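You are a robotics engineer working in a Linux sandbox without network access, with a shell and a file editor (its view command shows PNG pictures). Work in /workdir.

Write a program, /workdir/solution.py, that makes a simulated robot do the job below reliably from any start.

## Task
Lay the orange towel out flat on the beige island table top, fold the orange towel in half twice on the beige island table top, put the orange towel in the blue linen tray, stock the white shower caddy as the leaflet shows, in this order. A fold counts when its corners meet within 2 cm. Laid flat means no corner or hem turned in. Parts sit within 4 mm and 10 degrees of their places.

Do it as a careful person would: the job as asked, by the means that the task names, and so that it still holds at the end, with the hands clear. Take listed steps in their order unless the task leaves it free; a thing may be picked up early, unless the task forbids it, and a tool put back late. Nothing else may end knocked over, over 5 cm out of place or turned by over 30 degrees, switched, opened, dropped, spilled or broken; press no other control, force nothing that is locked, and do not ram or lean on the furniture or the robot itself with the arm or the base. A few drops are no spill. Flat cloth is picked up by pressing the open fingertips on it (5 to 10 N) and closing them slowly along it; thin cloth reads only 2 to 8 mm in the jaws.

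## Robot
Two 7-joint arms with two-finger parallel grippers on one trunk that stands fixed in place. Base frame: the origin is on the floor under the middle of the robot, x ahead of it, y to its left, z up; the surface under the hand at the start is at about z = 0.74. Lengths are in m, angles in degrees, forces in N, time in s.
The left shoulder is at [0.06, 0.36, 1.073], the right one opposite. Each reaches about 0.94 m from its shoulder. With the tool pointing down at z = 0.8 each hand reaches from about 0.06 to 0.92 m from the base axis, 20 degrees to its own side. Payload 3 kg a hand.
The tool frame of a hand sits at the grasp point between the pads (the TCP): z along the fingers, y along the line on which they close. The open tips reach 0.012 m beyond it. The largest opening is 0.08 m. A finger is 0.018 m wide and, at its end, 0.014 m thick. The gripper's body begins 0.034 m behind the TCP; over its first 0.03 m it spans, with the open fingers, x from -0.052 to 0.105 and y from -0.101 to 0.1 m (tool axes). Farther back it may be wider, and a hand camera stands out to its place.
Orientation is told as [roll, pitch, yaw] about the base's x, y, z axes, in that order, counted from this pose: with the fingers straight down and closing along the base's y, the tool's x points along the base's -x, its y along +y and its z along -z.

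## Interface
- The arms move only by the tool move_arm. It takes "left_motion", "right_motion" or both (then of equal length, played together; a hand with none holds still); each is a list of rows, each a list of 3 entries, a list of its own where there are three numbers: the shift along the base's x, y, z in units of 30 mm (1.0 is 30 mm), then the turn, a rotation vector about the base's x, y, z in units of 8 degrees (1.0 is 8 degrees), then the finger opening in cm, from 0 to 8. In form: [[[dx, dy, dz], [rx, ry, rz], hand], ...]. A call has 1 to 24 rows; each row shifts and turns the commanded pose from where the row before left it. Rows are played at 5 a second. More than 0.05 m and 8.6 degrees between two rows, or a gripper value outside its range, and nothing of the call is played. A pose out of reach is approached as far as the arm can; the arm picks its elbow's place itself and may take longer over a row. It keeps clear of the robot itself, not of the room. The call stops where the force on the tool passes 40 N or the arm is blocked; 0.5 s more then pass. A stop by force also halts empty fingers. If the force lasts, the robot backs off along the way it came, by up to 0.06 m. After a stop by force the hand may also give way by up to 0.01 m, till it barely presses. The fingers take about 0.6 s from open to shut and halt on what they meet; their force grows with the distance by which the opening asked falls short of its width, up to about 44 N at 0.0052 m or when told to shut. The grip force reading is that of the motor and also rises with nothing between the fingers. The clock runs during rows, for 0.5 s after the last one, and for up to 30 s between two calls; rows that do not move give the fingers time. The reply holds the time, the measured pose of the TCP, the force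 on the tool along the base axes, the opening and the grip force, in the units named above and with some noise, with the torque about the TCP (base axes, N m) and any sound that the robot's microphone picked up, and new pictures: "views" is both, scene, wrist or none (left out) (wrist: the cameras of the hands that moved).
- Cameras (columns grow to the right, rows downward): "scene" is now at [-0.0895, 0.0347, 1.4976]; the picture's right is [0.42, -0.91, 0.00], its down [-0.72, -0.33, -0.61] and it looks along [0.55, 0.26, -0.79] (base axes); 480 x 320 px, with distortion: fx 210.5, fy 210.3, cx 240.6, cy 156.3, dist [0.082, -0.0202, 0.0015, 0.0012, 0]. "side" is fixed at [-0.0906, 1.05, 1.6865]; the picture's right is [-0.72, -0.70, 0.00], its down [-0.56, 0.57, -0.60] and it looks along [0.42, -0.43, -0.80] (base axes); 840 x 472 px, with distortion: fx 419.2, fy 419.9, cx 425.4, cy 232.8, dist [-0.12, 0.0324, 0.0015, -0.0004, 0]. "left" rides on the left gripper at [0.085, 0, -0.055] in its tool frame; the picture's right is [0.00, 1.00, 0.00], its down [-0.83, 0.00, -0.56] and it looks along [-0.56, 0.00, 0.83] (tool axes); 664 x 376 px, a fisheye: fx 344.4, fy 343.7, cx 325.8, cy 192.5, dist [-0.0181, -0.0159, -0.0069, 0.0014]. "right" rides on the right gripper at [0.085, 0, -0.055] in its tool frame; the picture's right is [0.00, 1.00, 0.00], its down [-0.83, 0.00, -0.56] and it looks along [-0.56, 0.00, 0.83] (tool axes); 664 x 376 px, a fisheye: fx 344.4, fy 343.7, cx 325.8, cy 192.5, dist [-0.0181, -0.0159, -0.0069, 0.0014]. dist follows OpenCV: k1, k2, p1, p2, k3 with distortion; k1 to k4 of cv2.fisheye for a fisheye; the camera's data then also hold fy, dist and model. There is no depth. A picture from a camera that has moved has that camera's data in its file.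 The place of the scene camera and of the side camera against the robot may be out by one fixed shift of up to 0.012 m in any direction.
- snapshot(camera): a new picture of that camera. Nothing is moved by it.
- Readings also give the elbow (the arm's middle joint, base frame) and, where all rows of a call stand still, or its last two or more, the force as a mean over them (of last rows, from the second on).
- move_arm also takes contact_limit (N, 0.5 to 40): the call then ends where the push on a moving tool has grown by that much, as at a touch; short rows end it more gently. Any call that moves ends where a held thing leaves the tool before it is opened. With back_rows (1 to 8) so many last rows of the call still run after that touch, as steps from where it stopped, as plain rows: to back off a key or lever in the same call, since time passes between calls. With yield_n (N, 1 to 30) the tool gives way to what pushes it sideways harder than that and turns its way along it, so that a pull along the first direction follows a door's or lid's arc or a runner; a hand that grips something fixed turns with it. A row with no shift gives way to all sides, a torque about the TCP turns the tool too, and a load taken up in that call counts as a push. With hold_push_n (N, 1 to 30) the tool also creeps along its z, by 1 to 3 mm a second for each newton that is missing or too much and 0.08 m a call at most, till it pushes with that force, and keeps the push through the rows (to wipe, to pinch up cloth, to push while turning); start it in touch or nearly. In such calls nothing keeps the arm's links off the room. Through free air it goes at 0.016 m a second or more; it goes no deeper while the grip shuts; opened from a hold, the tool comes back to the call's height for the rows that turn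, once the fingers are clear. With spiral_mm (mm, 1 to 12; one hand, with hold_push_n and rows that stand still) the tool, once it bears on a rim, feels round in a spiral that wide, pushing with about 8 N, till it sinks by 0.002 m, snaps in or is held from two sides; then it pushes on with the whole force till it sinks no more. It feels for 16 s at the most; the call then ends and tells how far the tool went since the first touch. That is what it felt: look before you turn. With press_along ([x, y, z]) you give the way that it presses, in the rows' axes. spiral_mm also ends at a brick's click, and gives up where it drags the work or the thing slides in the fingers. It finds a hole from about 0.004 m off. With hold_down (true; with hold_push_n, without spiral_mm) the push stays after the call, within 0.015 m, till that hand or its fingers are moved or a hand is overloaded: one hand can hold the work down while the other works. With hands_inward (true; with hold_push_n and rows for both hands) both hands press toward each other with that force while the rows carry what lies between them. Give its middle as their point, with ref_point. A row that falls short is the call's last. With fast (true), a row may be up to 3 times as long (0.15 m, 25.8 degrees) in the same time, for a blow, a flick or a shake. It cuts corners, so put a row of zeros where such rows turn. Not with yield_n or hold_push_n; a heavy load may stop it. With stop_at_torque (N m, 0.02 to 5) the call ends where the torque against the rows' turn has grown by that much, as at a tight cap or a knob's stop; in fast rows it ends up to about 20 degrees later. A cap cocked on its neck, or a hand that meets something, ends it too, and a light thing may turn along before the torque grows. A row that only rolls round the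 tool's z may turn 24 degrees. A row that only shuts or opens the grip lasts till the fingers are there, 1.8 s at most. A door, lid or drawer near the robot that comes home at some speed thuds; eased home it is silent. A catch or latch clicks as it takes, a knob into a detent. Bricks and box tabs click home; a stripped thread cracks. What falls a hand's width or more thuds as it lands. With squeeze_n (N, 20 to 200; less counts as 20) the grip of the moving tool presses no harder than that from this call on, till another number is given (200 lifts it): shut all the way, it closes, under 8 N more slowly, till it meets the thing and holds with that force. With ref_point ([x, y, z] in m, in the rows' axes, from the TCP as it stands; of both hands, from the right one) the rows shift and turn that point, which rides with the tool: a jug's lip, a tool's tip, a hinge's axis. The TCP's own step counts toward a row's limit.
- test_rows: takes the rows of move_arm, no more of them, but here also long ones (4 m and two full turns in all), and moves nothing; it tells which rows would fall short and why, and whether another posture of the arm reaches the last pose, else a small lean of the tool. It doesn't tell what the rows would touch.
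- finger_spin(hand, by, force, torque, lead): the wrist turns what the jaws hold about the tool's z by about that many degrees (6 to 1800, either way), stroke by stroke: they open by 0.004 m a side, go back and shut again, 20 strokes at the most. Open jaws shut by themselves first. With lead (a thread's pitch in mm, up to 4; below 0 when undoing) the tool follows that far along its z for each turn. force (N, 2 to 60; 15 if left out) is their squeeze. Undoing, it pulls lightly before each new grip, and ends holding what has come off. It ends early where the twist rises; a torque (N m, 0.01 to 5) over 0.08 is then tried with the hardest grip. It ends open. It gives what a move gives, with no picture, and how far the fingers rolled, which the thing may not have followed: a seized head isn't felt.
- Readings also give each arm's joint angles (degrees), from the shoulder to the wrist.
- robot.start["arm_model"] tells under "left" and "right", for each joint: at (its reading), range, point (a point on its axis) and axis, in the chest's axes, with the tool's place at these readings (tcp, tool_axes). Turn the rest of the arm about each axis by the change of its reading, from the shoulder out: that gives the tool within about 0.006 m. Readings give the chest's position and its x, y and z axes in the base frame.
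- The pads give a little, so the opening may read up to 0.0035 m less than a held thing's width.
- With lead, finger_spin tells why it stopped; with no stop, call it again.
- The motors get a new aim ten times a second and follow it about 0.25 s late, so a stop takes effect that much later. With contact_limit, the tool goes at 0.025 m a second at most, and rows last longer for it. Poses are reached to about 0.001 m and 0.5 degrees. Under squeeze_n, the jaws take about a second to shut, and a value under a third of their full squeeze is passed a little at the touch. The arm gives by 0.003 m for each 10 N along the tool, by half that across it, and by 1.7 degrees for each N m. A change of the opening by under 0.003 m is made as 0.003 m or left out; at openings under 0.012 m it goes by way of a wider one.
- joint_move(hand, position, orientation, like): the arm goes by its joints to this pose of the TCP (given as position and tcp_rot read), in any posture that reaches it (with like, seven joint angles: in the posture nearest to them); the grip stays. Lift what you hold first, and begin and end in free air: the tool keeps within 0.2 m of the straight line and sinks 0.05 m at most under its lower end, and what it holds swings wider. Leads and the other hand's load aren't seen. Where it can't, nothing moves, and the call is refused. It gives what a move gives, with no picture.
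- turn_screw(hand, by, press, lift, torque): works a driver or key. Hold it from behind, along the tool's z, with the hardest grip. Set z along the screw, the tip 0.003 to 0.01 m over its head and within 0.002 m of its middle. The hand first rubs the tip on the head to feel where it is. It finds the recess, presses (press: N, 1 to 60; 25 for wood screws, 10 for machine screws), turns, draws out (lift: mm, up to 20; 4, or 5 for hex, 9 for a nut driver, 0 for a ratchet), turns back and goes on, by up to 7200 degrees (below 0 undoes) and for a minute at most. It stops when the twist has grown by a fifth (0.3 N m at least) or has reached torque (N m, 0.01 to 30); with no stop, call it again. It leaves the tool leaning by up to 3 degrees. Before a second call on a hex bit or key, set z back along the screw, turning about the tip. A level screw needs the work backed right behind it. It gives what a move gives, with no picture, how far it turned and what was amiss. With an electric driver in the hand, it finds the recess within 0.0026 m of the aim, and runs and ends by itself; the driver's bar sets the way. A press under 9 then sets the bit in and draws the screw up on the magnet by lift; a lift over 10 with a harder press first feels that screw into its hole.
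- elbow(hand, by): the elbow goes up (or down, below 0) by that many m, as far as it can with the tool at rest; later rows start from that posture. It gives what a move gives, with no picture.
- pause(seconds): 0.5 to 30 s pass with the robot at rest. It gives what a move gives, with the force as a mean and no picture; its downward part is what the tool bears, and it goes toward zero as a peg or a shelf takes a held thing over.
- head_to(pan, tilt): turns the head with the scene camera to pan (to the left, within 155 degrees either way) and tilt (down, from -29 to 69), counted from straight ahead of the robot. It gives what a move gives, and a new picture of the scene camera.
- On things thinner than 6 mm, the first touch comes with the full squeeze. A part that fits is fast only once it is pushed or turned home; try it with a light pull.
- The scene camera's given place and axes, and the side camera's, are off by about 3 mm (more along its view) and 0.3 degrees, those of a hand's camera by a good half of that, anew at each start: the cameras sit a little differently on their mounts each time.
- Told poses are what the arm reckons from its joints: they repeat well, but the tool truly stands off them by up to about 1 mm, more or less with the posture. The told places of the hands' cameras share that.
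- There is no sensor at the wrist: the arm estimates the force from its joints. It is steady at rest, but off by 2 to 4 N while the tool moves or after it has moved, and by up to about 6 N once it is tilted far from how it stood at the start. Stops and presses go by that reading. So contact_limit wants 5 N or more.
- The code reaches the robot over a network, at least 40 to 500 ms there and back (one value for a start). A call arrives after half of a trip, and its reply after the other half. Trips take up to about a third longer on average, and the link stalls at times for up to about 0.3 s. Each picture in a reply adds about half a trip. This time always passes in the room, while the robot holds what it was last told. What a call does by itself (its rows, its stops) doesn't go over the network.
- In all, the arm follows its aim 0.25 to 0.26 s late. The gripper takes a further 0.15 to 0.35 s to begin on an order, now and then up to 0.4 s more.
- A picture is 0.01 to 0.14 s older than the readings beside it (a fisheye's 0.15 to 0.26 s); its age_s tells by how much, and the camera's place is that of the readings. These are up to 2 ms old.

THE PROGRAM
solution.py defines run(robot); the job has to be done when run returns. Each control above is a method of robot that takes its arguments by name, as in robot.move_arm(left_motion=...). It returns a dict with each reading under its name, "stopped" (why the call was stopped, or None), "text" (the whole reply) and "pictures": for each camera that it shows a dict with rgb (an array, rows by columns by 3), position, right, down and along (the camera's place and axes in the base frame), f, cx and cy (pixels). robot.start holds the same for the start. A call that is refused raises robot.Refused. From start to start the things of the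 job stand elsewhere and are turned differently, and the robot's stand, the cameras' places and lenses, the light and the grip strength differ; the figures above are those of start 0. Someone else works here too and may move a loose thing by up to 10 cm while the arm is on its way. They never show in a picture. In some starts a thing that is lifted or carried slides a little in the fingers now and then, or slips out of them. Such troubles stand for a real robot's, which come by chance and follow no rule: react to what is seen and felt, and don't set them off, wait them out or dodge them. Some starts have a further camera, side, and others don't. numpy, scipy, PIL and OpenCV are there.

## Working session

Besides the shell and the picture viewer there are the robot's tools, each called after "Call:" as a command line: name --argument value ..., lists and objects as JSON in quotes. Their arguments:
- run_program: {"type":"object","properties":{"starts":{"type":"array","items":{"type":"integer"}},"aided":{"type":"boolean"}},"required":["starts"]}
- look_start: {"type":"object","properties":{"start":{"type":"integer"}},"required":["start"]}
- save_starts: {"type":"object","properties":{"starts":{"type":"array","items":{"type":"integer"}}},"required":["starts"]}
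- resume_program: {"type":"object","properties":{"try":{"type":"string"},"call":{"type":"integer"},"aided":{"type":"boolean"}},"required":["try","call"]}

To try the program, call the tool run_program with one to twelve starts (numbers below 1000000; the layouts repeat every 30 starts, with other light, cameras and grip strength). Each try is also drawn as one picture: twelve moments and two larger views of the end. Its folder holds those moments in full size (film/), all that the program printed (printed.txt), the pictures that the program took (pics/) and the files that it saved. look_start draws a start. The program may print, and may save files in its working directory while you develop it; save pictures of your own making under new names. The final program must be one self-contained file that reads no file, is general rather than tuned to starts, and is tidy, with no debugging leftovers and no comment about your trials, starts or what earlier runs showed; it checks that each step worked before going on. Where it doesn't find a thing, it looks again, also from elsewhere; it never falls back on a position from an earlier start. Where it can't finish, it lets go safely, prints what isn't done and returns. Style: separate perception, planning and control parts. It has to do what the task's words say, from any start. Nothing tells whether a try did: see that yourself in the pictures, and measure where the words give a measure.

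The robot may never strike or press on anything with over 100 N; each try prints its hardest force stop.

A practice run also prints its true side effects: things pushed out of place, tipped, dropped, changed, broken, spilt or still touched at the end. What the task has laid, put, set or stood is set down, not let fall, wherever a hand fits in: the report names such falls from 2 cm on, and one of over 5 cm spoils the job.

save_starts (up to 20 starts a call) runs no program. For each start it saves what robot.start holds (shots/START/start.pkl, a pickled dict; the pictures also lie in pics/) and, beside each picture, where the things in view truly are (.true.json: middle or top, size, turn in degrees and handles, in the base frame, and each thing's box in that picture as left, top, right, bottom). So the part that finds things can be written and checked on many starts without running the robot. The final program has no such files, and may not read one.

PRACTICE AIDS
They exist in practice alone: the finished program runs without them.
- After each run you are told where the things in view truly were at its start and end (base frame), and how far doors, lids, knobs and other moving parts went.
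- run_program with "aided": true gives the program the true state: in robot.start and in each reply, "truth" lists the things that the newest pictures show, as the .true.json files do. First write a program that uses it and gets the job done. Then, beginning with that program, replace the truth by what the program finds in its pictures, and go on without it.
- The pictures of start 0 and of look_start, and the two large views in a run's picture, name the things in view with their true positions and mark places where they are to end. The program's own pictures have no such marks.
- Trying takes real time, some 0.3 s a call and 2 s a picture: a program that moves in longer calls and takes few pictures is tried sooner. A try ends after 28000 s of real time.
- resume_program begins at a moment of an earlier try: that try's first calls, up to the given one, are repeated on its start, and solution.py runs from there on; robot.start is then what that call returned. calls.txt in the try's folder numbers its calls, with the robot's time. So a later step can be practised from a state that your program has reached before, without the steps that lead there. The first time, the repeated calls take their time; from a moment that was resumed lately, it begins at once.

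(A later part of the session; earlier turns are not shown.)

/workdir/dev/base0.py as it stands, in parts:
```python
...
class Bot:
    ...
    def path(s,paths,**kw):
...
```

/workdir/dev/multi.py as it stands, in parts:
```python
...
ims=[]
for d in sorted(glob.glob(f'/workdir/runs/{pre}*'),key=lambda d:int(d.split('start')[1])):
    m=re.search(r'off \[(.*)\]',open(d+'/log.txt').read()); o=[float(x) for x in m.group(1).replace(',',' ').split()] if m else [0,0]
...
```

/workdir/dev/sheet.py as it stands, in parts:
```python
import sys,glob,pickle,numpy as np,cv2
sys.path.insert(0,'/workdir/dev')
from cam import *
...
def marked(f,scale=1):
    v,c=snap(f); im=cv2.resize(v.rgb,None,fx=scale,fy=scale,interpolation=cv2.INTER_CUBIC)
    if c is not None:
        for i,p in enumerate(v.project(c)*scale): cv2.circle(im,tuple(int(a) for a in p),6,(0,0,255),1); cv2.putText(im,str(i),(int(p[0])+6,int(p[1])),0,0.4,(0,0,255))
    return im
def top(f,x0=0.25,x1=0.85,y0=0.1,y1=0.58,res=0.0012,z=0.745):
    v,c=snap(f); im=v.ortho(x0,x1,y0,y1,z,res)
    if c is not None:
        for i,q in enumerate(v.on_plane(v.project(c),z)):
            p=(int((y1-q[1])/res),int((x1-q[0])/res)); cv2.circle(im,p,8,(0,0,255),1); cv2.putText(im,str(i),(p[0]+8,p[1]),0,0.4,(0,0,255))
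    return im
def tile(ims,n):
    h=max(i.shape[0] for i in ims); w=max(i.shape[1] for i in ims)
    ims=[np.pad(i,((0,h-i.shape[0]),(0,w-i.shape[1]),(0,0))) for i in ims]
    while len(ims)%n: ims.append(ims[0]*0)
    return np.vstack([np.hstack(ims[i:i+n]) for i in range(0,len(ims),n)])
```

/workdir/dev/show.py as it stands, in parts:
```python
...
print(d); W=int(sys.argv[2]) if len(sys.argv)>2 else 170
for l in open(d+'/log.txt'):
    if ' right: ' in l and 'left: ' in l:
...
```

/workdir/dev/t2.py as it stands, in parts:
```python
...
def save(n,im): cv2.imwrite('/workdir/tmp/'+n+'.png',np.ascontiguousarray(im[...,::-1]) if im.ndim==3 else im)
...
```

Call:
run_program --starts '[30,64,36,69,40,72,45,76,48,81,52,87]' --aided true

```text
start 30: the program ran to its end; ended at 107 s after 53 calls; force stops 0; side effects: none; picture: runs/030_start30/film.png
truly, at the start (base frame, m): orange towel middle [0.525, 0.354, 0.763], its own corners [[0.516, 0.32, 0.742], [0.643, 0.255, 0.752], [0.636, 0.3, 0.773], [0.398, 0.368, 0.743]], 24% lying open; beige island table top top [0.674, 0.485, 0.74], turned -90.0 degrees; blue linen tray top [0.49, 0.015, 0.744], turned -90.0 degrees; green shampoo bottle middle [0.498, 0.566, 0.797], turned -45.0 degrees; blue shower gel bottle middle [0.416, 0.884, 0.757], turned -179.0 degrees; orange lotion bottle middle [0.384, 0.648, 0.797], turned -7.0 degrees; purple deodorant bottle middle [0.331, 0.735, 0.787], turned 111.0 degrees; pink soap bar middle [0.354, 0.837, 0.769], turned -70.0 degrees; yellow nail brush middle [0.326, 0.61, 0.773], turned -104.0 degrees; blue linen tray middle [0.49, 0.015, 0.757], turned -90.0 degrees; shower stock board middle [0.475, 0.685, 0.745], turned -90.0 degrees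; white shower caddy middle [0.561, 0.7, 0.767], turned -90.0 degrees
truly, at the end (base frame, m): orange towel middle [0.533, 0.299, 0.743], its own corners [[0.761, 0.444, 0.766], [0.775, 0.165, 0.743], [0.299, 0.147, 0.743], [0.296, 0.438, 0.751]], 98% lying open; beige island table top top [0.674, 0.485, 0.74], turned -90.0 degrees; blue linen tray top [0.495, 0.016, 0.744], turned -90.0 degrees; green shampoo bottle middle [0.498, 0.566, 0.797], turned -45.0 degrees; blue shower gel bottle middle [0.416, 0.884, 0.757], turned -179.0 degrees; orange lotion bottle middle [0.384, 0.648, 0.797], turned -7.0 degrees; purple deodorant bottle middle [0.331, 0.735, 0.787], turned 111.0 degrees; pink soap bar middle [0.354, 0.837, 0.769], turned -70.0 degrees; yellow nail brush middle [0.326, 0.61, 0.773], turned -104.0 degrees; blue linen tray middle [0.495, 0.016, 0.757], turned -90.0 degrees

start 64: the program ran to its end; ended at 62 s after 32 calls; force stops 0; side effects: sc towel is still touched; picture: runs/030_start64/film.png
truly, at the start (base frame, m): orange towel middle [0.525, 0.405, 0.763], its own corners [[0.516, 0.37, 0.742], [0.643, 0.306, 0.752], [0.635, 0.35, 0.773], [0.398, 0.418, 0.743]], 24% lying open; beige island table top top [0.674, 0.535, 0.74], turned -90.0 degrees; blue linen tray top [0.49, 0.065, 0.744], turned -90.0 degrees; green shampoo bottle middle [0.462, 0.766, 0.797], turned 119.0 degrees; blue shower gel bottle middle [0.435, 0.852, 0.797], turned -100.0 degrees; orange lotion bottle middle [0.336, 0.657, 0.797], turned -77.0 degrees; purple deodorant bottle middle [0.5, 0.616, 0.787], turned 29.0 degrees; pink soap bar middle [0.44, 0.675, 0.773], turned -173.0 degrees; yellow nail brush middle [0.35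, 0.744, 0.773], turned -84.0 degrees; blue linen tray middle [0.49, 0.065, 0.757], turned -90.0 degrees; shower stock board middle [0.475, 0.735, 0.745], turned -90.0 degrees
truly, at the end (base frame, m): orange towel middle [0.389, 0.24, 0.764], its own corners [[0.354, 0.085, 0.757], [0.545, 0.083, 0.754], [0.374, 0.278, 0.743], [0.314, 0.464, 0.743]], 41% lying open; beige island table top top [0.674, 0.535, 0.74], turned -90.0 degrees; blue linen tray top [0.49, 0.065, 0.744], turned -90.0 degrees; green shampoo bottle middle [0.462, 0.766, 0.797], turned 119.0 degrees; blue shower gel bottle middle [0.435, 0.852, 0.797], turned -100.0 degrees; orange lotion bottle middle [0.336, 0.657, 0.797], turned -77.0 degrees; purple deodorant bottle middle [0.5, 0.616, 0.787], turned 29.0 degrees; pink soap bar middle [0.44, 0.675, 0.773], turned -173.0 degrees; yellow nail brush middle [0.35, 0.744, 0.773], turned -84.0 degrees; blue linen tray middle [0.49, 0.065, 0.757], turned -90.0 degrees

start 36: the program ran to its end; ended at 63 s after 32 calls; force stops 0; side effects: sc towel is still touched; picture: runs/030_start36/film.png
truly, at the start (base frame, m): orange towel middle [0.525, 0.355, 0.763], its own corners [[0.516, 0.32, 0.742], [0.643, 0.256, 0.752], [0.635, 0.3, 0.773], [0.398, 0.368, 0.743]], 24% lying open; beige island table top top [0.674, 0.485, 0.74], turned -90.0 degrees; blue linen tray top [0.49, 0.015, 0.744], turned -90.0 degrees; green shampoo bottle middle [0.443, 0.562, 0.797], turned -111.0 degrees; blue shower gel bottle middle [0.462, 0.744, 0.797], turned 25.0 degrees; orange lotion bottle middle [0.477, 0.682, 0.797], turned -159.0 degrees; purple deodorant bottle middle [0.385, 0.606, 0.787], turned 9.0 degrees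; pink soap bar middle [0.336, 0.734, 0.773], turned 150.0 degrees; yellow nail brush middle [0.449, 0.622, 0.773], turned 12.0 degrees; blue linen tray middle [0.49, 0.015, 0.757], turned -90.0 degrees
truly, at the end (base frame, m): orange towel middle [0.289, 0.088, 0.643], its own corners [[0.298, 0.304, 0.743], [0.414, 0.049, 0.75], [0.281, 0.11, 0.497], [0.244, 0.035, 0.385]], 26% lying open; beige island table top top [0.674, 0.485, 0.74], turned -90.0 degrees; blue linen tray top [0.49, 0.015, 0.744], turned -90.0 degrees; green shampoo bottle middle [0.443, 0.562, 0.797], turned -111.0 degrees; blue shower gel bottle middle [0.462, 0.744, 0.797], turned 25.0 degrees; orange lotion bottle middle [0.477, 0.682, 0.797], turned -159.0 degrees; purple deodorant bottle middle [0.385, 0.606, 0.787], turned 9.0 degrees; pink soap bar middle [0.336, 0.734, 0.773], turned 150.0 degrees; yellow nail brush middle [0.449, 0.622, 0.773], turned 12.0 degrees; blue linen tray middle [0.49, 0.015, 0.757], turned -90.0 degrees

start 69: the program ran to its end; ended at 108 s after 53 calls; force stops 0; side effects: none; picture: runs/030_start69/film.png
truly, at the start (base frame, m): orange towel middle [0.525, 0.354, 0.763], its own corners [[0.516, 0.32, 0.742], [0.643, 0.255, 0.752], [0.636, 0.3, 0.773], [0.398, 0.368, 0.743]], 24% lying open; beige island table top top [0.674, 0.485, 0.74], turned -90.0 degrees; blue linen tray top [0.49, 0.015, 0.744], turned -90.0 degrees; green shampoo bottle middle [0.402, 0.56, 0.797], turned -127.0 degrees; blue shower gel bottle middle [0.458, 0.748, 0.797], turned -146.0 degrees; orange lotion bottle middle [0.524, 0.557, 0.797], turned 98.0 degrees; purple deodorant bottle middle [0.43, 0.685, 0.787], turned 18.0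 degrees; pink soap bar middle [0.367, 0.8, 0.773], turned -93.0 degrees; yellow nail brush middle [0.379, 0.633, 0.773], turned -162.0 degrees; blue linen tray middle [0.49, 0.015, 0.757], turned -90.0 degrees; shower stock board middle [0.475, 0.685, 0.745], turned -90.0 degrees; white shower caddy middle [0.561, 0.7, 0.767], turned -90.0 degrees
truly, at the end (base frame, m): orange towel middle [0.535, 0.298, 0.744], its own corners [[0.775, 0.436, 0.745], [0.762, 0.147, 0.743], [0.293, 0.202, 0.743], [0.312, 0.456, 0.747]], 93% lying open; beige island table top top [0.674, 0.485, 0.74], turned -90.0 degrees; blue linen tray top [0.49, 0.015, 0.744], turned -90.0 degrees; green shampoo bottle middle [0.402, 0.56, 0.797], turned -127.0 degrees; blue shower gel bottle middle [0.458, 0.748, 0.797], turned -146.0 degrees; orange lotion bottle middle [0.524, 0.557, 0.797], turned 98.0 degrees; purple deodorant bottle middle [0.43, 0.685, 0.787], turned 18.0 degrees; pink soap bar middle [0.367, 0.8, 0.773], turned -93.0 degrees; yellow nail brush middle [0.379, 0.633, 0.773], turned -162.0 degrees; blue linen tray middle [0.49, 0.015, 0.757], turned -90.0 degrees

start 40: the program ran to its end; ended at 130 s after 57 calls; force stops 0; side effects: none; picture: runs/030_start40/film.png
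truly, at the start (base frame, m): orange towel middle [0.625, 0.304, 0.763], its own corners [[0.616, 0.27, 0.742], [0.743, 0.205, 0.752], [0.736, 0.25, 0.773], [0.498, 0.318, 0.743]], 24% lying open; beige island table top top [0.774, 0.435, 0.74], turned -90.0 degrees; blue linen tray top [0.59, -0.035, 0.744], turned -90.0 degrees; green shampoo bottle middle [0.628, 0.509, 0.797], turned 13.0 degrees; blue shower gel bottle middle [0.527, 0.764, 0.797], turned 76.0 degrees; orange lotion bottle middle [0.475, 0.615, 0.797], turned 151.0 degrees; purple deodorant bottle middle [0.535, 0.553, 0.787], turned 34.0 degrees; pink soap bar middle [0.451, 0.717, 0.773], turned -15.0 degrees; yellow nail brush middle [0.427, 0.548, 0.773], turned -139.0 degrees; blue linen tray middle [0.59, -0.035, 0.757], turned -90.0 degrees; shower stock board middle [0.575, 0.635, 0.745], turned -90.0 degrees; white shower caddy middle [0.661, 0.65, 0.767], turned -90.0 degrees
truly, at the end (base frame, m): orange towel middle [0.62, 0.251, 0.743], its own corners [[0.854, 0.404, 0.743], [0.861, 0.107, 0.743], [0.386, 0.096, 0.743], [0.38, 0.388, 0.751]], 100% lying open; beige island table top top [0.774, 0.435, 0.74], turned -90.0 degrees; blue linen tray top [0.595, -0.034, 0.744], turned -90.0 degrees; green shampoo bottle middle [0.628, 0.509, 0.797], turned 13.0 degrees; blue shower gel bottle middle [0.527, 0.764, 0.797], turned 76.0 degrees; orange lotion bottle middle [0.475, 0.615, 0.797], turned 151.0 degrees; purple deodorant bottle middle [0.535, 0.553, 0.787], turned 34.0 degrees; pink soap bar middle [0.451, 0.717, 0.773], turned -15.0 degrees; yellow nail brush middle [0.427, 0.548, 0.773], turned -139.0 degrees; blue linen tray middle [0.595, -0.034, 0.757], turned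 -90.0 degrees

start 72: the program ran to its end; ended at 110 s after 53 calls; force stops 0; side effects: none; picture: runs/030_start72/film.png
truly, at the start (base frame, m): orange towel middle [0.525, 0.355, 0.763], its own corners [[0.516, 0.32, 0.742], [0.643, 0.256, 0.752], [0.635, 0.3, 0.773], [0.398, 0.368, 0.743]], 24% lying open; beige island table top top [0.674, 0.485, 0.74], turned -90.0 degrees; blue linen tray top [0.49, 0.015, 0.744], turned -90.0 degrees; green shampoo bottle middle [0.463, 0.575, 0.797], turned 26.0 degrees; blue shower gel bottle middle [0.407, 0.805, 0.797], turned 135.0 degrees; orange lotion bottle middle [0.409, 0.719, 0.797], turned 89.0 degrees; purple deodorant bottle middle [0.47, 0.665, 0.787], turned -29.0 degrees; pink soap bar middle [0.288, 0.803, 0.751], turned 86.0 degrees; yellow nail brush middle [0.352, 0.594, 0.773], turned -143.0 degrees; shower stock board middle [0.475, 0.685, 0.745], turned -90.0 degrees; blue linen tray middle [0.49, 0.015, 0.757], turned -90.0 degrees; white shower caddy middle [0.561, 0.7, 0.767], turned -90.0 degrees
truly, at the end (base frame, m): orange towel middle [0.533, 0.3, 0.745], its own corners [[0.741, 0.457, 0.745], [0.771, 0.215, 0.762], [0.354, 0.128, 0.743], [0.273, 0.395, 0.749]], 86% lying open; beige island table top top [0.674, 0.485, 0.74], turned -90.0 degrees; blue linen tray top [0.49, 0.015, 0.744], turned -90.0 degrees; green shampoo bottle middle [0.463, 0.575, 0.797], turned 26.0 degrees; blue shower gel bottle middle [0.407, 0.805, 0.797], turned 135.0 degrees; orange lotion bottle middle [0.409, 0.719, 0.797], turned 89.0 degrees; purple deodorant bottle middle [0.47, 0.665, 0.787], turned -29.0 degrees; pink soap bar middle [0.288, 0.803, 0.751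], turned 86.0 degrees; yellow nail brush middle [0.352, 0.594, 0.773], turned -143.0 degrees; blue linen tray middle [0.49, 0.015, 0.757], turned -90.0 degrees

start 45: the program ran to its end; ended at 93 s after 42 calls; force stops 1, the hardest at 40 N; side effects: sc linen is still touched; sc towel is still touched; picture: runs/030_start45/film.png
truly, at the start (base frame, m): orange towel middle [0.525, 0.354, 0.763], its own corners [[0.516, 0.32, 0.742], [0.643, 0.255, 0.752], [0.636, 0.3, 0.773], [0.398, 0.368, 0.743]], 24% lying open; beige island table top top [0.674, 0.485, 0.74], turned -90.0 degrees; blue linen tray top [0.49, 0.015, 0.744], turned -90.0 degrees; green shampoo bottle middle [0.431, 0.609, 0.797], turned -112.0 degrees; blue shower gel bottle middle [0.441, 0.811, 0.797], turned 52.0 degrees; orange lotion bottle middle [0.445, 0.72, 0.797], turned -118.0 degrees; purple deodorant bottle middle [0.537, 0.564, 0.787], turned 123.0 degrees; pink soap bar middle [0.334, 0.787, 0.773], turned 175.0 degrees; yellow nail brush middle [0.365, 0.673, 0.773], turned -90.0 degrees; blue linen tray middle [0.49, 0.015, 0.757], turned -90.0 degrees; shower stock board middle [0.475, 0.685, 0.745], turned -90.0 degrees; white shower caddy middle [0.561, 0.7, 0.767], turned -90.0 degrees
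truly, at the end (base frame, m): orange towel middle [0.488, 0.297, 0.745], its own corners [[0.704, 0.434, 0.767], [0.707, 0.182, 0.776], [0.282, 0.134, 0.743], [0.253, 0.429, 0.735]], 84% lying open; beige island table top top [0.674, 0.485, 0.74], turned -90.0 degrees; blue linen tray top [0.49, 0.014, 0.744], turned -90.0 degrees; green shampoo bottle middle [0.431, 0.609, 0.797], turned -112.0 degrees; blue shower gel bottle middle [0.441, 0.811, 0.797], turned 52.0 degrees; orange lotion bottle middle [0.445, 0.72, 0.797], turned -118.0 degrees; purple deodorant bottle middle [0.537, 0.564, 0.787], turned 123.0 degrees; pink soap bar middle [0.334, 0.787, 0.773], turned 175.0 degrees; yellow nail brush middle [0.365, 0.673, 0.773], turned -90.0 degrees; caddy leaflet middle [0.886, 0.38, 0.873], turned -72.0 degrees; blue linen tray middle [0.49, 0.014, 0.757], turned -90.0 degrees; white shower caddy middle [0.561, 0.7, 0.767], turned -90.0 degrees; shower stock board middle [0.475, 0.685, 0.745], turned -90.0 degrees

start 76: the program ran to its end; ended at 123 s after 53 calls; force stops 0; side effects: none; picture: runs/030_start76/film.png
truly, at the start (base frame, m): orange towel middle [0.525, 0.355, 0.763], its own corners [[0.516, 0.32, 0.742], [0.643, 0.256, 0.752], [0.635, 0.3, 0.773], [0.398, 0.368, 0.743]], 24% lying open; beige island table top top [0.674, 0.485, 0.74], turned -90.0 degrees; blue linen tray top [0.49, 0.015, 0.744], turned -90.0 degrees; green shampoo bottle middle [0.432, 0.558, 0.797], turned 152.0 degrees; blue shower gel bottle middle [0.465, 0.805, 0.797], turned -69.0 degrees; orange lotion bottle middle [0.46, 0.71, 0.797], turned -121.0 degrees; purple deodorant bottle middle [0.507, 0.565, 0.787], turned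 -83.0 degrees; pink soap bar middle [0.346, 0.766, 0.773], turned 95.0 degrees; yellow nail brush middle [0.381, 0.655, 0.773], turned 15.0 degrees; blue linen tray middle [0.49, 0.015, 0.757], turned -90.0 degrees; shower stock board middle [0.475, 0.685, 0.745], turned -90.0 degrees; white shower caddy middle [0.561, 0.7, 0.767], turned -90.0 degrees
truly, at the end (base frame, m): orange towel middle [0.535, 0.305, 0.746], its own corners [[0.737, 0.464, 0.743], [0.768, 0.207, 0.756], [0.357, 0.128, 0.743], [0.275, 0.397, 0.75]], 86% lying open; beige island table top top [0.674, 0.485, 0.74], turned -90.0 degrees; blue linen tray top [0.49, 0.015, 0.744], turned -90.0 degrees; green shampoo bottle middle [0.432, 0.558, 0.797], turned 152.0 degrees; blue shower gel bottle middle [0.465, 0.805, 0.797], turned -69.0 degrees; orange lotion bottle middle [0.46, 0.71, 0.797], turned -121.0 degrees; purple deodorant bottle middle [0.507, 0.565, 0.787], turned -83.0 degrees; pink soap bar middle [0.346, 0.766, 0.773], turned 95.0 degrees; yellow nail brush middle [0.381, 0.655, 0.773], turned 15.0 degrees; blue linen tray middle [0.49, 0.015, 0.757], turned -90.0 degrees

start 48: the program ran to its end; ended at 50 s after 32 calls; force stops 0; side effects: sc towel is still touched; picture: runs/030_start48/film.png
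truly, at the start (base frame, m): orange towel middle [0.575, 0.305, 0.763], its own corners [[0.566, 0.27, 0.742], [0.693, 0.206, 0.752], [0.685, 0.25, 0.773], [0.448, 0.318, 0.743]], 24% lying open; beige island table top top [0.724, 0.435, 0.74], turned -90.0 degrees; blue linen tray top [0.54, -0.035, 0.744], turned -90.0 degrees; green shampoo bottle middle [0.493, 0.507, 0.797], turned -105.0 degrees; blue shower gel bottle middle [0.421, 0.631, 0.797], turned -79.0 degrees; orange lotion bottle middle [0.484, 0.601, 0.797], turned 26.0 degrees; purple deodorant bottle middle [0.38, 0.556, 0.787], turned 13.0 degrees; pink soap bar middle [0.377, 0.696, 0.773], turned -47.0 degrees; yellow nail brush middle [0.398, 0.805, 0.75], turned 46.0 degrees; blue linen tray middle [0.54, -0.035, 0.757], turned -90.0 degrees; shower stock board middle [0.525, 0.635, 0.745], turned -90.0 degrees; white shower caddy middle [0.611, 0.65, 0.767], turned -90.0 degrees
truly, at the end (base frame, m): orange towel middle [0.42, 0.174, 0.76], its own corners [[0.487, 0.101, 0.746], [0.462, -0.028, 0.747], [0.524, 0.26, 0.749], [0.339, 0.316, 0.778]], 43% lying open; beige island table top top [0.724, 0.435, 0.74], turned -90.0 degrees; blue linen tray top [0.54, -0.035, 0.744], turned -90.0 degrees; green shampoo bottle middle [0.493, 0.507, 0.797], turned -105.0 degrees; blue shower gel bottle middle [0.421, 0.631, 0.797], turned -79.0 degrees; orange lotion bottle middle [0.484, 0.601, 0.797], turned 26.0 degrees; purple deodorant bottle middle [0.38, 0.556, 0.787], turned 13.0 degrees; pink soap bar middle [0.377, 0.696, 0.773], turned -47.0 degrees; yellow nail brush middle [0.398, 0.805, 0.75], turned 46.0 degrees; blue linen tray middle [0.54, -0.035, 0.757], turned -90.0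 degrees

start 81: the program ran to its end; ended at 104 s after 58 calls; force stops 0; side effects: none; picture: runs/030_start81/film.png
truly, at the start (base frame, m): orange towel middle [0.575, 0.254, 0.763], its own corners [[0.566, 0.22, 0.742], [0.693, 0.155, 0.752], [0.686, 0.2, 0.773], [0.448, 0.268, 0.743]], 24% lying open; beige island table top top [0.724, 0.385, 0.74], turned -90.0 degrees; blue linen tray top [0.54, -0.085, 0.744], turned -90.0 degrees; green shampoo bottle middle [0.503, 0.531, 0.797], turned -172.0 degrees; blue shower gel bottle middle [0.477, 0.648, 0.797], turned 158.0 degrees; orange lotion bottle middle [0.495, 0.588, 0.797], turned -90.0 degrees; purple deodorant bottle middle [0.431, 0.592, 0.787], turned -25.0 degrees; pink soap bar middle [0.425, 0.511, 0.773], turned 10.0 degrees; yellow nail brush middle [0.485, 0.734, 0.769], turned 55.0 degrees; blue linen tray middle [0.54, -0.085, 0.757], turned -90.0 degrees; shower stock board middle [0.525, 0.585, 0.745], turned -90.0 degrees
truly, at the end (base frame, m): orange towel middle [0.661, 0.228, 0.746], its own corners [[0.528, 0.028, 0.743], [0.816, 0.041, 0.747], [0.8, 0.254, 0.749], [0.508, 0.289, 0.758]], 70% lying open; beige island table top top [0.724, 0.385, 0.74], turned -90.0 degrees; blue linen tray top [0.54, -0.085, 0.744], turned -90.0 degrees; green shampoo bottle middle [0.503, 0.531, 0.797], turned -172.0 degrees; blue shower gel bottle middle [0.477, 0.648, 0.797], turned 158.0 degrees; orange lotion bottle middle [0.495, 0.588, 0.797], turned -90.0 degrees; purple deodorant bottle middle [0.431, 0.592, 0.787], turned -25.0 degrees; pink soap bar middle [0.425, 0.511, 0.773], turned 10.0 degrees; yellow nail brush middle [0.485, 0.734, 0.769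], turned 55.0 degrees; blue linen tray middle [0.54, -0.085, 0.757], turned -90.0 degrees; caddy leaflet middle [0.955, 0.29, 0.873], turned -97.0 degrees

start 52: the program ran to its end; ended at 58 s after 35 calls; force stops 0; side effects: sc towel is still touched; picture: runs/030_start52/film.png
truly, at the start (base frame, m): orange towel middle [0.675, 0.005, 0.763], its own corners [[0.666, -0.03, 0.742], [0.793, -0.094, 0.752], [0.786, -0.05, 0.773], [0.548, 0.018, 0.743]], 24% lying open; beige island table top top [0.824, 0.135, 0.74], turned -90.0 degrees; blue linen tray top [0.64, -0.335, 0.744], turned -90.0 degrees; green shampoo bottle middle [0.639, 0.207, 0.797], turned -10.0 degrees; blue shower gel bottle middle [0.543, 0.457, 0.797], turned -114.0 degrees; orange lotion bottle middle [0.568, 0.338, 0.797], turned -61.0 degrees; purple deodorant bottle middle [0.621, 0.361, 0.787], turned 174.0 degrees; pink soap bar middle [0.462, 0.471, 0.77], turned 148.0 degrees; yellow nail brush middle [0.504, 0.281, 0.773], turned -173.0 degrees; shower stock board middle [0.625, 0.335, 0.745], turned -90.0 degrees; white shower caddy middle [0.711, 0.35, 0.767], turned -90.0 degrees; blue linen tray middle [0.64, -0.335, 0.757], turned -90.0 degrees
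truly, at the end (base frame, m): orange towel middle [0.549, -0.158, 0.762], its own corners [[0.537, -0.304, 0.747], [0.708, -0.314, 0.754], [0.423, -0.184, 0.742], [0.41, 0.003, 0.74]], 42% lying open; beige island table top top [0.824, 0.135, 0.74], turned -90.0 degrees; blue linen tray top [0.64, -0.335, 0.744], turned -90.0 degrees; green shampoo bottle middle [0.639, 0.207, 0.797], turned -10.0 degrees; blue shower gel bottle middle [0.543, 0.457, 0.797], turned -114.0 degrees; orange lotion bottle middle [0.568, 0.338, 0.797], turned -61.0 degrees; purple deodorant bottle middle [0.621, 0.361, 0.787], turned 174.0 degrees; pink soap bar middle [0.462, 0.471, 0.77], turned 148.0 degrees; yellow nail brush middle [0.504, 0.281, 0.773], turned -173.0 degrees; blue linen tray middle [0.64, -0.335, 0.757], turned -90.0 degrees; roller leaflet middle [0.876, -0.318, 0.563], turned 2.0 degrees

start 87: the program ran to its end; ended at 54 s after 35 calls; force stops 0; side effects: sc towel is still touched; picture: runs/030_start87/film.png
truly, at the start (base frame, m): orange towel middle [0.675, 0.005, 0.763], its own corners [[0.666, -0.03, 0.742], [0.793, -0.094, 0.752], [0.786, -0.05, 0.773], [0.548, 0.018, 0.743]], 24% lying open; beige island table top top [0.824, 0.135, 0.74], turned -90.0 degrees; blue linen tray top [0.64, -0.335, 0.744], turned -90.0 degrees; green shampoo bottle middle [0.62, 0.229, 0.797], turned -59.0 degrees; blue shower gel bottle middle [0.565, 0.411, 0.797], turned -61.0 degrees; orange lotion bottle middle [0.596, 0.311, 0.797], turned 179.0 degrees; purple deodorant bottle middle [0.504, 0.21, 0.787], turned 96.0 degrees; pink soap bar middle [0.622, 0.488, 0.769], turned 65.0 degrees; yellow nail brush middle [0.437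, 0.312, 0.75], turned 53.0 degrees; shower stock board middle [0.625, 0.335, 0.745], turned -90.0 degrees; white shower caddy middle [0.711, 0.35, 0.767], turned -90.0 degrees
truly, at the end (base frame, m): orange towel middle [0.538, -0.174, 0.763], its own corners [[0.532, -0.345, 0.809], [0.637, -0.347, 0.76], [0.472, -0.223, 0.749], [0.438, -0.034, 0.743]], 35% lying open; beige island table top top [0.824, 0.135, 0.74], turned -90.0 degrees; blue linen tray top [0.64, -0.335, 0.744], turned -90.0 degrees; green shampoo bottle middle [0.62, 0.229, 0.797], turned -59.0 degrees; blue shower gel bottle middle [0.565, 0.411, 0.797], turned -61.0 degrees; orange lotion bottle middle [0.596, 0.311, 0.797], turned 179.0 degrees; purple deodorant bottle middle [0.504, 0.21, 0.787], turned 96.0 degrees; pink soap bar middle [0.622, 0.488, 0.769], turned 65.0 degrees; yellow nail brush middle [0.437, 0.312, 0.75], turned 53.0 degrees; blue linen tray middle [0.64, -0.335, 0.757], turned -90.0 degrees
```

```bash
cd /workdir; cat > dev/ms.py <<'E'
import sys,re; sys.path.insert(0,'/workdir/dev')
from sheet import *
# ms.py RUN starts(or all) tagglob[,..] ncols W [top]
pre=sys.argv[1]; which=sys.argv[2]; tags=sys.argv[3].split(','); n=int(sys.argv[4]); W=int(sys.argv[5]); TOP=len(sys.argv)>6
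ims=[]
for d in sorted(glob.glob(f'/workdir/runs/{pre}*'),key=lambda d:int(d.split('start')[1])):
    s=d.split('start')[1]
    if which!='all' and s not in which.split(','): continue
    m=re.search(r'edge=([-\d.]+) lane=([-\d.]+)',open(d+'/log.txt').read()); o=[float(m.group(1))-0.282,float(m.group(2))-0.30] if m else [0,0]
    for tag in tags:
        t,_,sl=tag.partition('@'); fs=sorted(glob.glob(d+f'/snap*{t}.pkl'))
        if sl: fs=eval(f'fs[{sl}]')
        for f in fs:
            if TOP: im=top(f,0.24+o[0],0.82+o[0],-0.12*(sys.argv[6]=='w')+0.06*(sys.argv[6]!='w')+o[1],0.54+o[1],0.48/W)
            else:
                im=marked(f)[::-1,::-1]; im=cv2.resize(im,(W,int(W*im.shape[0]/im.shape[1])),interpolation=cv2.INTER_AREA)
            im=np.ascontiguousarray(im); cv2.putText(im,s+' '+f.split('snap_')[-1][:-4],(4,16),0,0.5,(255,0,0),2); ims.append(im)
save('a',tile(ims,n))
E
for s in 30 64 36 69 40 72 45 76 48 81 52 87; do echo "== $s"; grep -hE '^(!|< take_d|< stretch|RECT|END|Table)|Error' runs/030_start$s/log.txt | cut -c1-170; done; python dev/ms.py 030 all 'take_diagonal,take_short_hem' 6 330; cp tmp/a.png tmp/b.png;  python dev/ms.py 030 30,40,45,69,72,76,81 'look@1:' 7 270 t
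```

```text
== 30
Table(edge=0.2845 lane=0.2997 Rect(mid=[0.492 0.014] yaw=-0.0 size=[325.309 216.06 ] ext=[326.601 217.342] gaps=[7.133 7.303 7.36  8.046] bulge=5.6 whole=True)) SPLAY 40
< take_diagonal 0.5120
< stretch 0.5179
< stretch 0.2314
RECT Rect(mid=[0.488 0.293] yaw=1.6 size=[448.59  284.901] ext=[472.995 302.118] gaps=[19.158  3.139 13.617  3.403] bulge=20.3 whole=True)
RECT Rect(mid=[0.53  0.296] yaw=1.5 size=[472.012 293.271] ext=[479.951 296.776] gaps=[5.157 7.959 1.436 4.489] bulge=11.5 whole=True)
END 107.2 real=355
== 64
Table(edge=0.2787 lane=0.3517 Rect(mid=[0.488 0.064] yaw=0.2 size=[328.035 217.942] ext=[328.958 219.341] gaps=[7.878 8.126 7.597 7.816] bulge=5.7 whole=True)) SPLAY 0
< take_diagonal 0.4522
< stretch 0.3822
! take_short_hem: the corner next to the held one does not show
END 61.1 real=215
== 36
Table(edge=0.2794 lane=0.3014 Rect(mid=[0.49  0.014] yaw=-0.1 size=[330.254 218.974] ext=[331.603 220.59 ] gaps=[7.39  7.668 7.451 8.329] bulge=5.5 whole=True)) SPLAY 40
< take_diagonal 0.5169
< stretch 0.4730
! take_short_hem: the corner next to the held one does not show
END 62.2 real=205
== 69
Table(edge=0.2862 lane=0.3010 Rect(mid=[0.495 0.014] yaw=-0.1 size=[326.249 216.911] ext=[327.978 218.503] gaps=[8.071 7.632 7.347 7.562] bulge=5.5 whole=True)) SPLAY 0
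< take_diagonal 0.4838
< stretch 0.4314
< stretch 0.2058
RECT Rect(mid=[0.478 0.305] yaw=-0.8 size=[415.567 258.484] ext=[459.356 277.126] gaps=[10.997  5.235  1.489  1.803] bulge=24.7 whole=True)
RECT Rect(mid=[0.533 0.306] yaw=-4.0 size=[470.721 272.668] ext=[477.596 294.928] gaps=[3.719 2.801 2.887 5.492] bulge=13.2 whole=True)
END 107.4 real=327
== 40
Table(edge=0.3797 lane=0.2537 Rect(mid=[ 0.59  -0.034] yaw=-0.1 size=[330.45  219.148] ext=[331.546 220.557] gaps=[8.134 8.109 7.608 7.628] bulge=5.6 whole=True)) SPLAY 4
< take_diagonal 0.4916
< stretch 0.5283
< stretch 0.2292
RECT Rect(mid=[0.562 0.252] yaw=0.1 size=[369.075 281.182] ext=[382.238 293.599] gaps=[0.684 2.395 2.127 4.368] bulge=10.3 whole=True)
RECT Rect(mid=[0.617 0.252] yaw=1.5 size=[476.375 292.04 ] ext=[479.794 295.162] gaps=[5.27  2.521 3.451 5.259] bulge=4.2 whole=True)
END 129.2 real=396
== 72
Table(edge=0.2817 lane=0.3031 Rect(mid=[0.49  0.016] yaw=-0.1 size=[326.068 216.886] ext=[327.695 217.866] gaps=[7.079 7.392 7.517 7.466] bulge=5.1 whole=True)) SPLAY 0
< take_diagonal 0.4952
< stretch 0.5118
< stretch 0.2218
RECT Rect(mid=[0.483 0.306] yaw=3.0 size=[436.243 270.797] ext=[461.486 304.55 ] gaps=[22.012  7.181 19.467  4.692] bulge=31.4 whole=True)
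RECT Rect(mid=[0.522 0.31 ] yaw=12.3 size=[448.36  272.842] ext=[473.671 294.221] gaps=[15.864  3.99  34.266  3.317] bulge=32.9 whole=True)
END 109.8 real=366
== 45
Table(edge=0.2796 lane=0.3024 Rect(mid=[0.488 0.015] yaw=0.2 size=[326.46  217.304] ext=[328.402 218.433] gaps=[7.804 8.041 7.266 7.927] bulge=5.6 whole=True)) SPLAY 40
< take_diagonal 0.4770
< stretch 0.5158
< stretch 0.2264
! draw_over_edge: stopped in row 4 (right hand): the force on the tool passed its limit at 40 N (the readings are from after the stop); the commanded pose is now the meas
END 93.2 real=324
== 76
Table(edge=0.2785 lane=0.3035 Rect(mid=[0.489 0.016] yaw=0.1 size=[328.436 218.588] ext=[329.925 219.661] gaps=[7.437 7.774 7.308 7.467] bulge=5.3 whole=True)) SPLAY 0
< take_diagonal 0.4939
< stretch 0.5159
< stretch 0.2187
RECT Rect(mid=[0.478 0.307] yaw=2.8 size=[427.476 266.671] ext=[462.521 302.502] gaps=[20.33   1.46  20.108  6.264] bulge=32.0 whole=True)
RECT Rect(mid=[0.522 0.313] yaw=12.0 size=[443.333 274.482] ext=[468.274 298.183] gaps=[20.26   0.475 34.68   0.41 ] bulge=33.5 whole=True)
END 122.3 real=387
== 48
Table(edge=0.3290 lane=0.2508 Rect(mid=[ 0.538 -0.036] yaw=0.0 size=[328.248 218.222] ext=[330.021 219.707] gaps=[7.811 7.444 7.198 7.523] bulge=5.4 whole=True)) SPLAY 40
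< take_diagonal 0.5103
< stretch 0.4479
! take_short_hem: the corner next to the held one does not show
END 49.8 real=173
== 81
Table(edge=0.3327 lane=0.2010 Rect(mid=[ 0.542 -0.086] yaw=0.0 size=[328.319 217.556] ext=[329.527 219.175] gaps=[8.464 7.972 7.439 7.506] bulge=5.8 whole=True)) SPLAY 0
< take_diagonal 0.4200
< stretch 0.4399
< stretch 0.2865
RECT Rect(mid=[0.651 0.202] yaw=2.3 size=[278.265 334.155] ext=[302.086 363.483] gaps=[9.158 5.452 9.666 9.607] bulge=27.8 whole=False)
RECT Rect(mid=[0.657 0.201] yaw=0.6 size=[287.547 332.548] ext=[303.843 361.653] gaps=[12.23   6.46  11.021  9.109] bulge=25.1 whole=False)
END 104.2 real=331
== 52
Table(edge=0.4337 lane=-0.0522 Rect(mid=[ 0.643 -0.34 ] yaw=0.3 size=[327.034 217.069] ext=[328.343 218.425] gaps=[7.448 7.618 7.452 7.492] bulge=5.3 whole=True)) SPLAY 4
< take_diagonal 0.4569
< stretch 0.3914
! take_short_hem: the corner next to the held one does not show
END 57.5 real=204
== 87
Table(edge=0.4353 lane=-0.0484 Rect(mid=[ 0.643 -0.334] yaw=-0.1 size=[324.252 215.459] ext=[325.883 216.641] gaps=[7.281 7.436 7.422 7.282] bulge=5.1 whole=True)) SPLAY 
< take_diagonal 0.4392
< stretch 0.3586
! take_short_hem: the corner next to the held one does not show
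END 53.8 real=198
```

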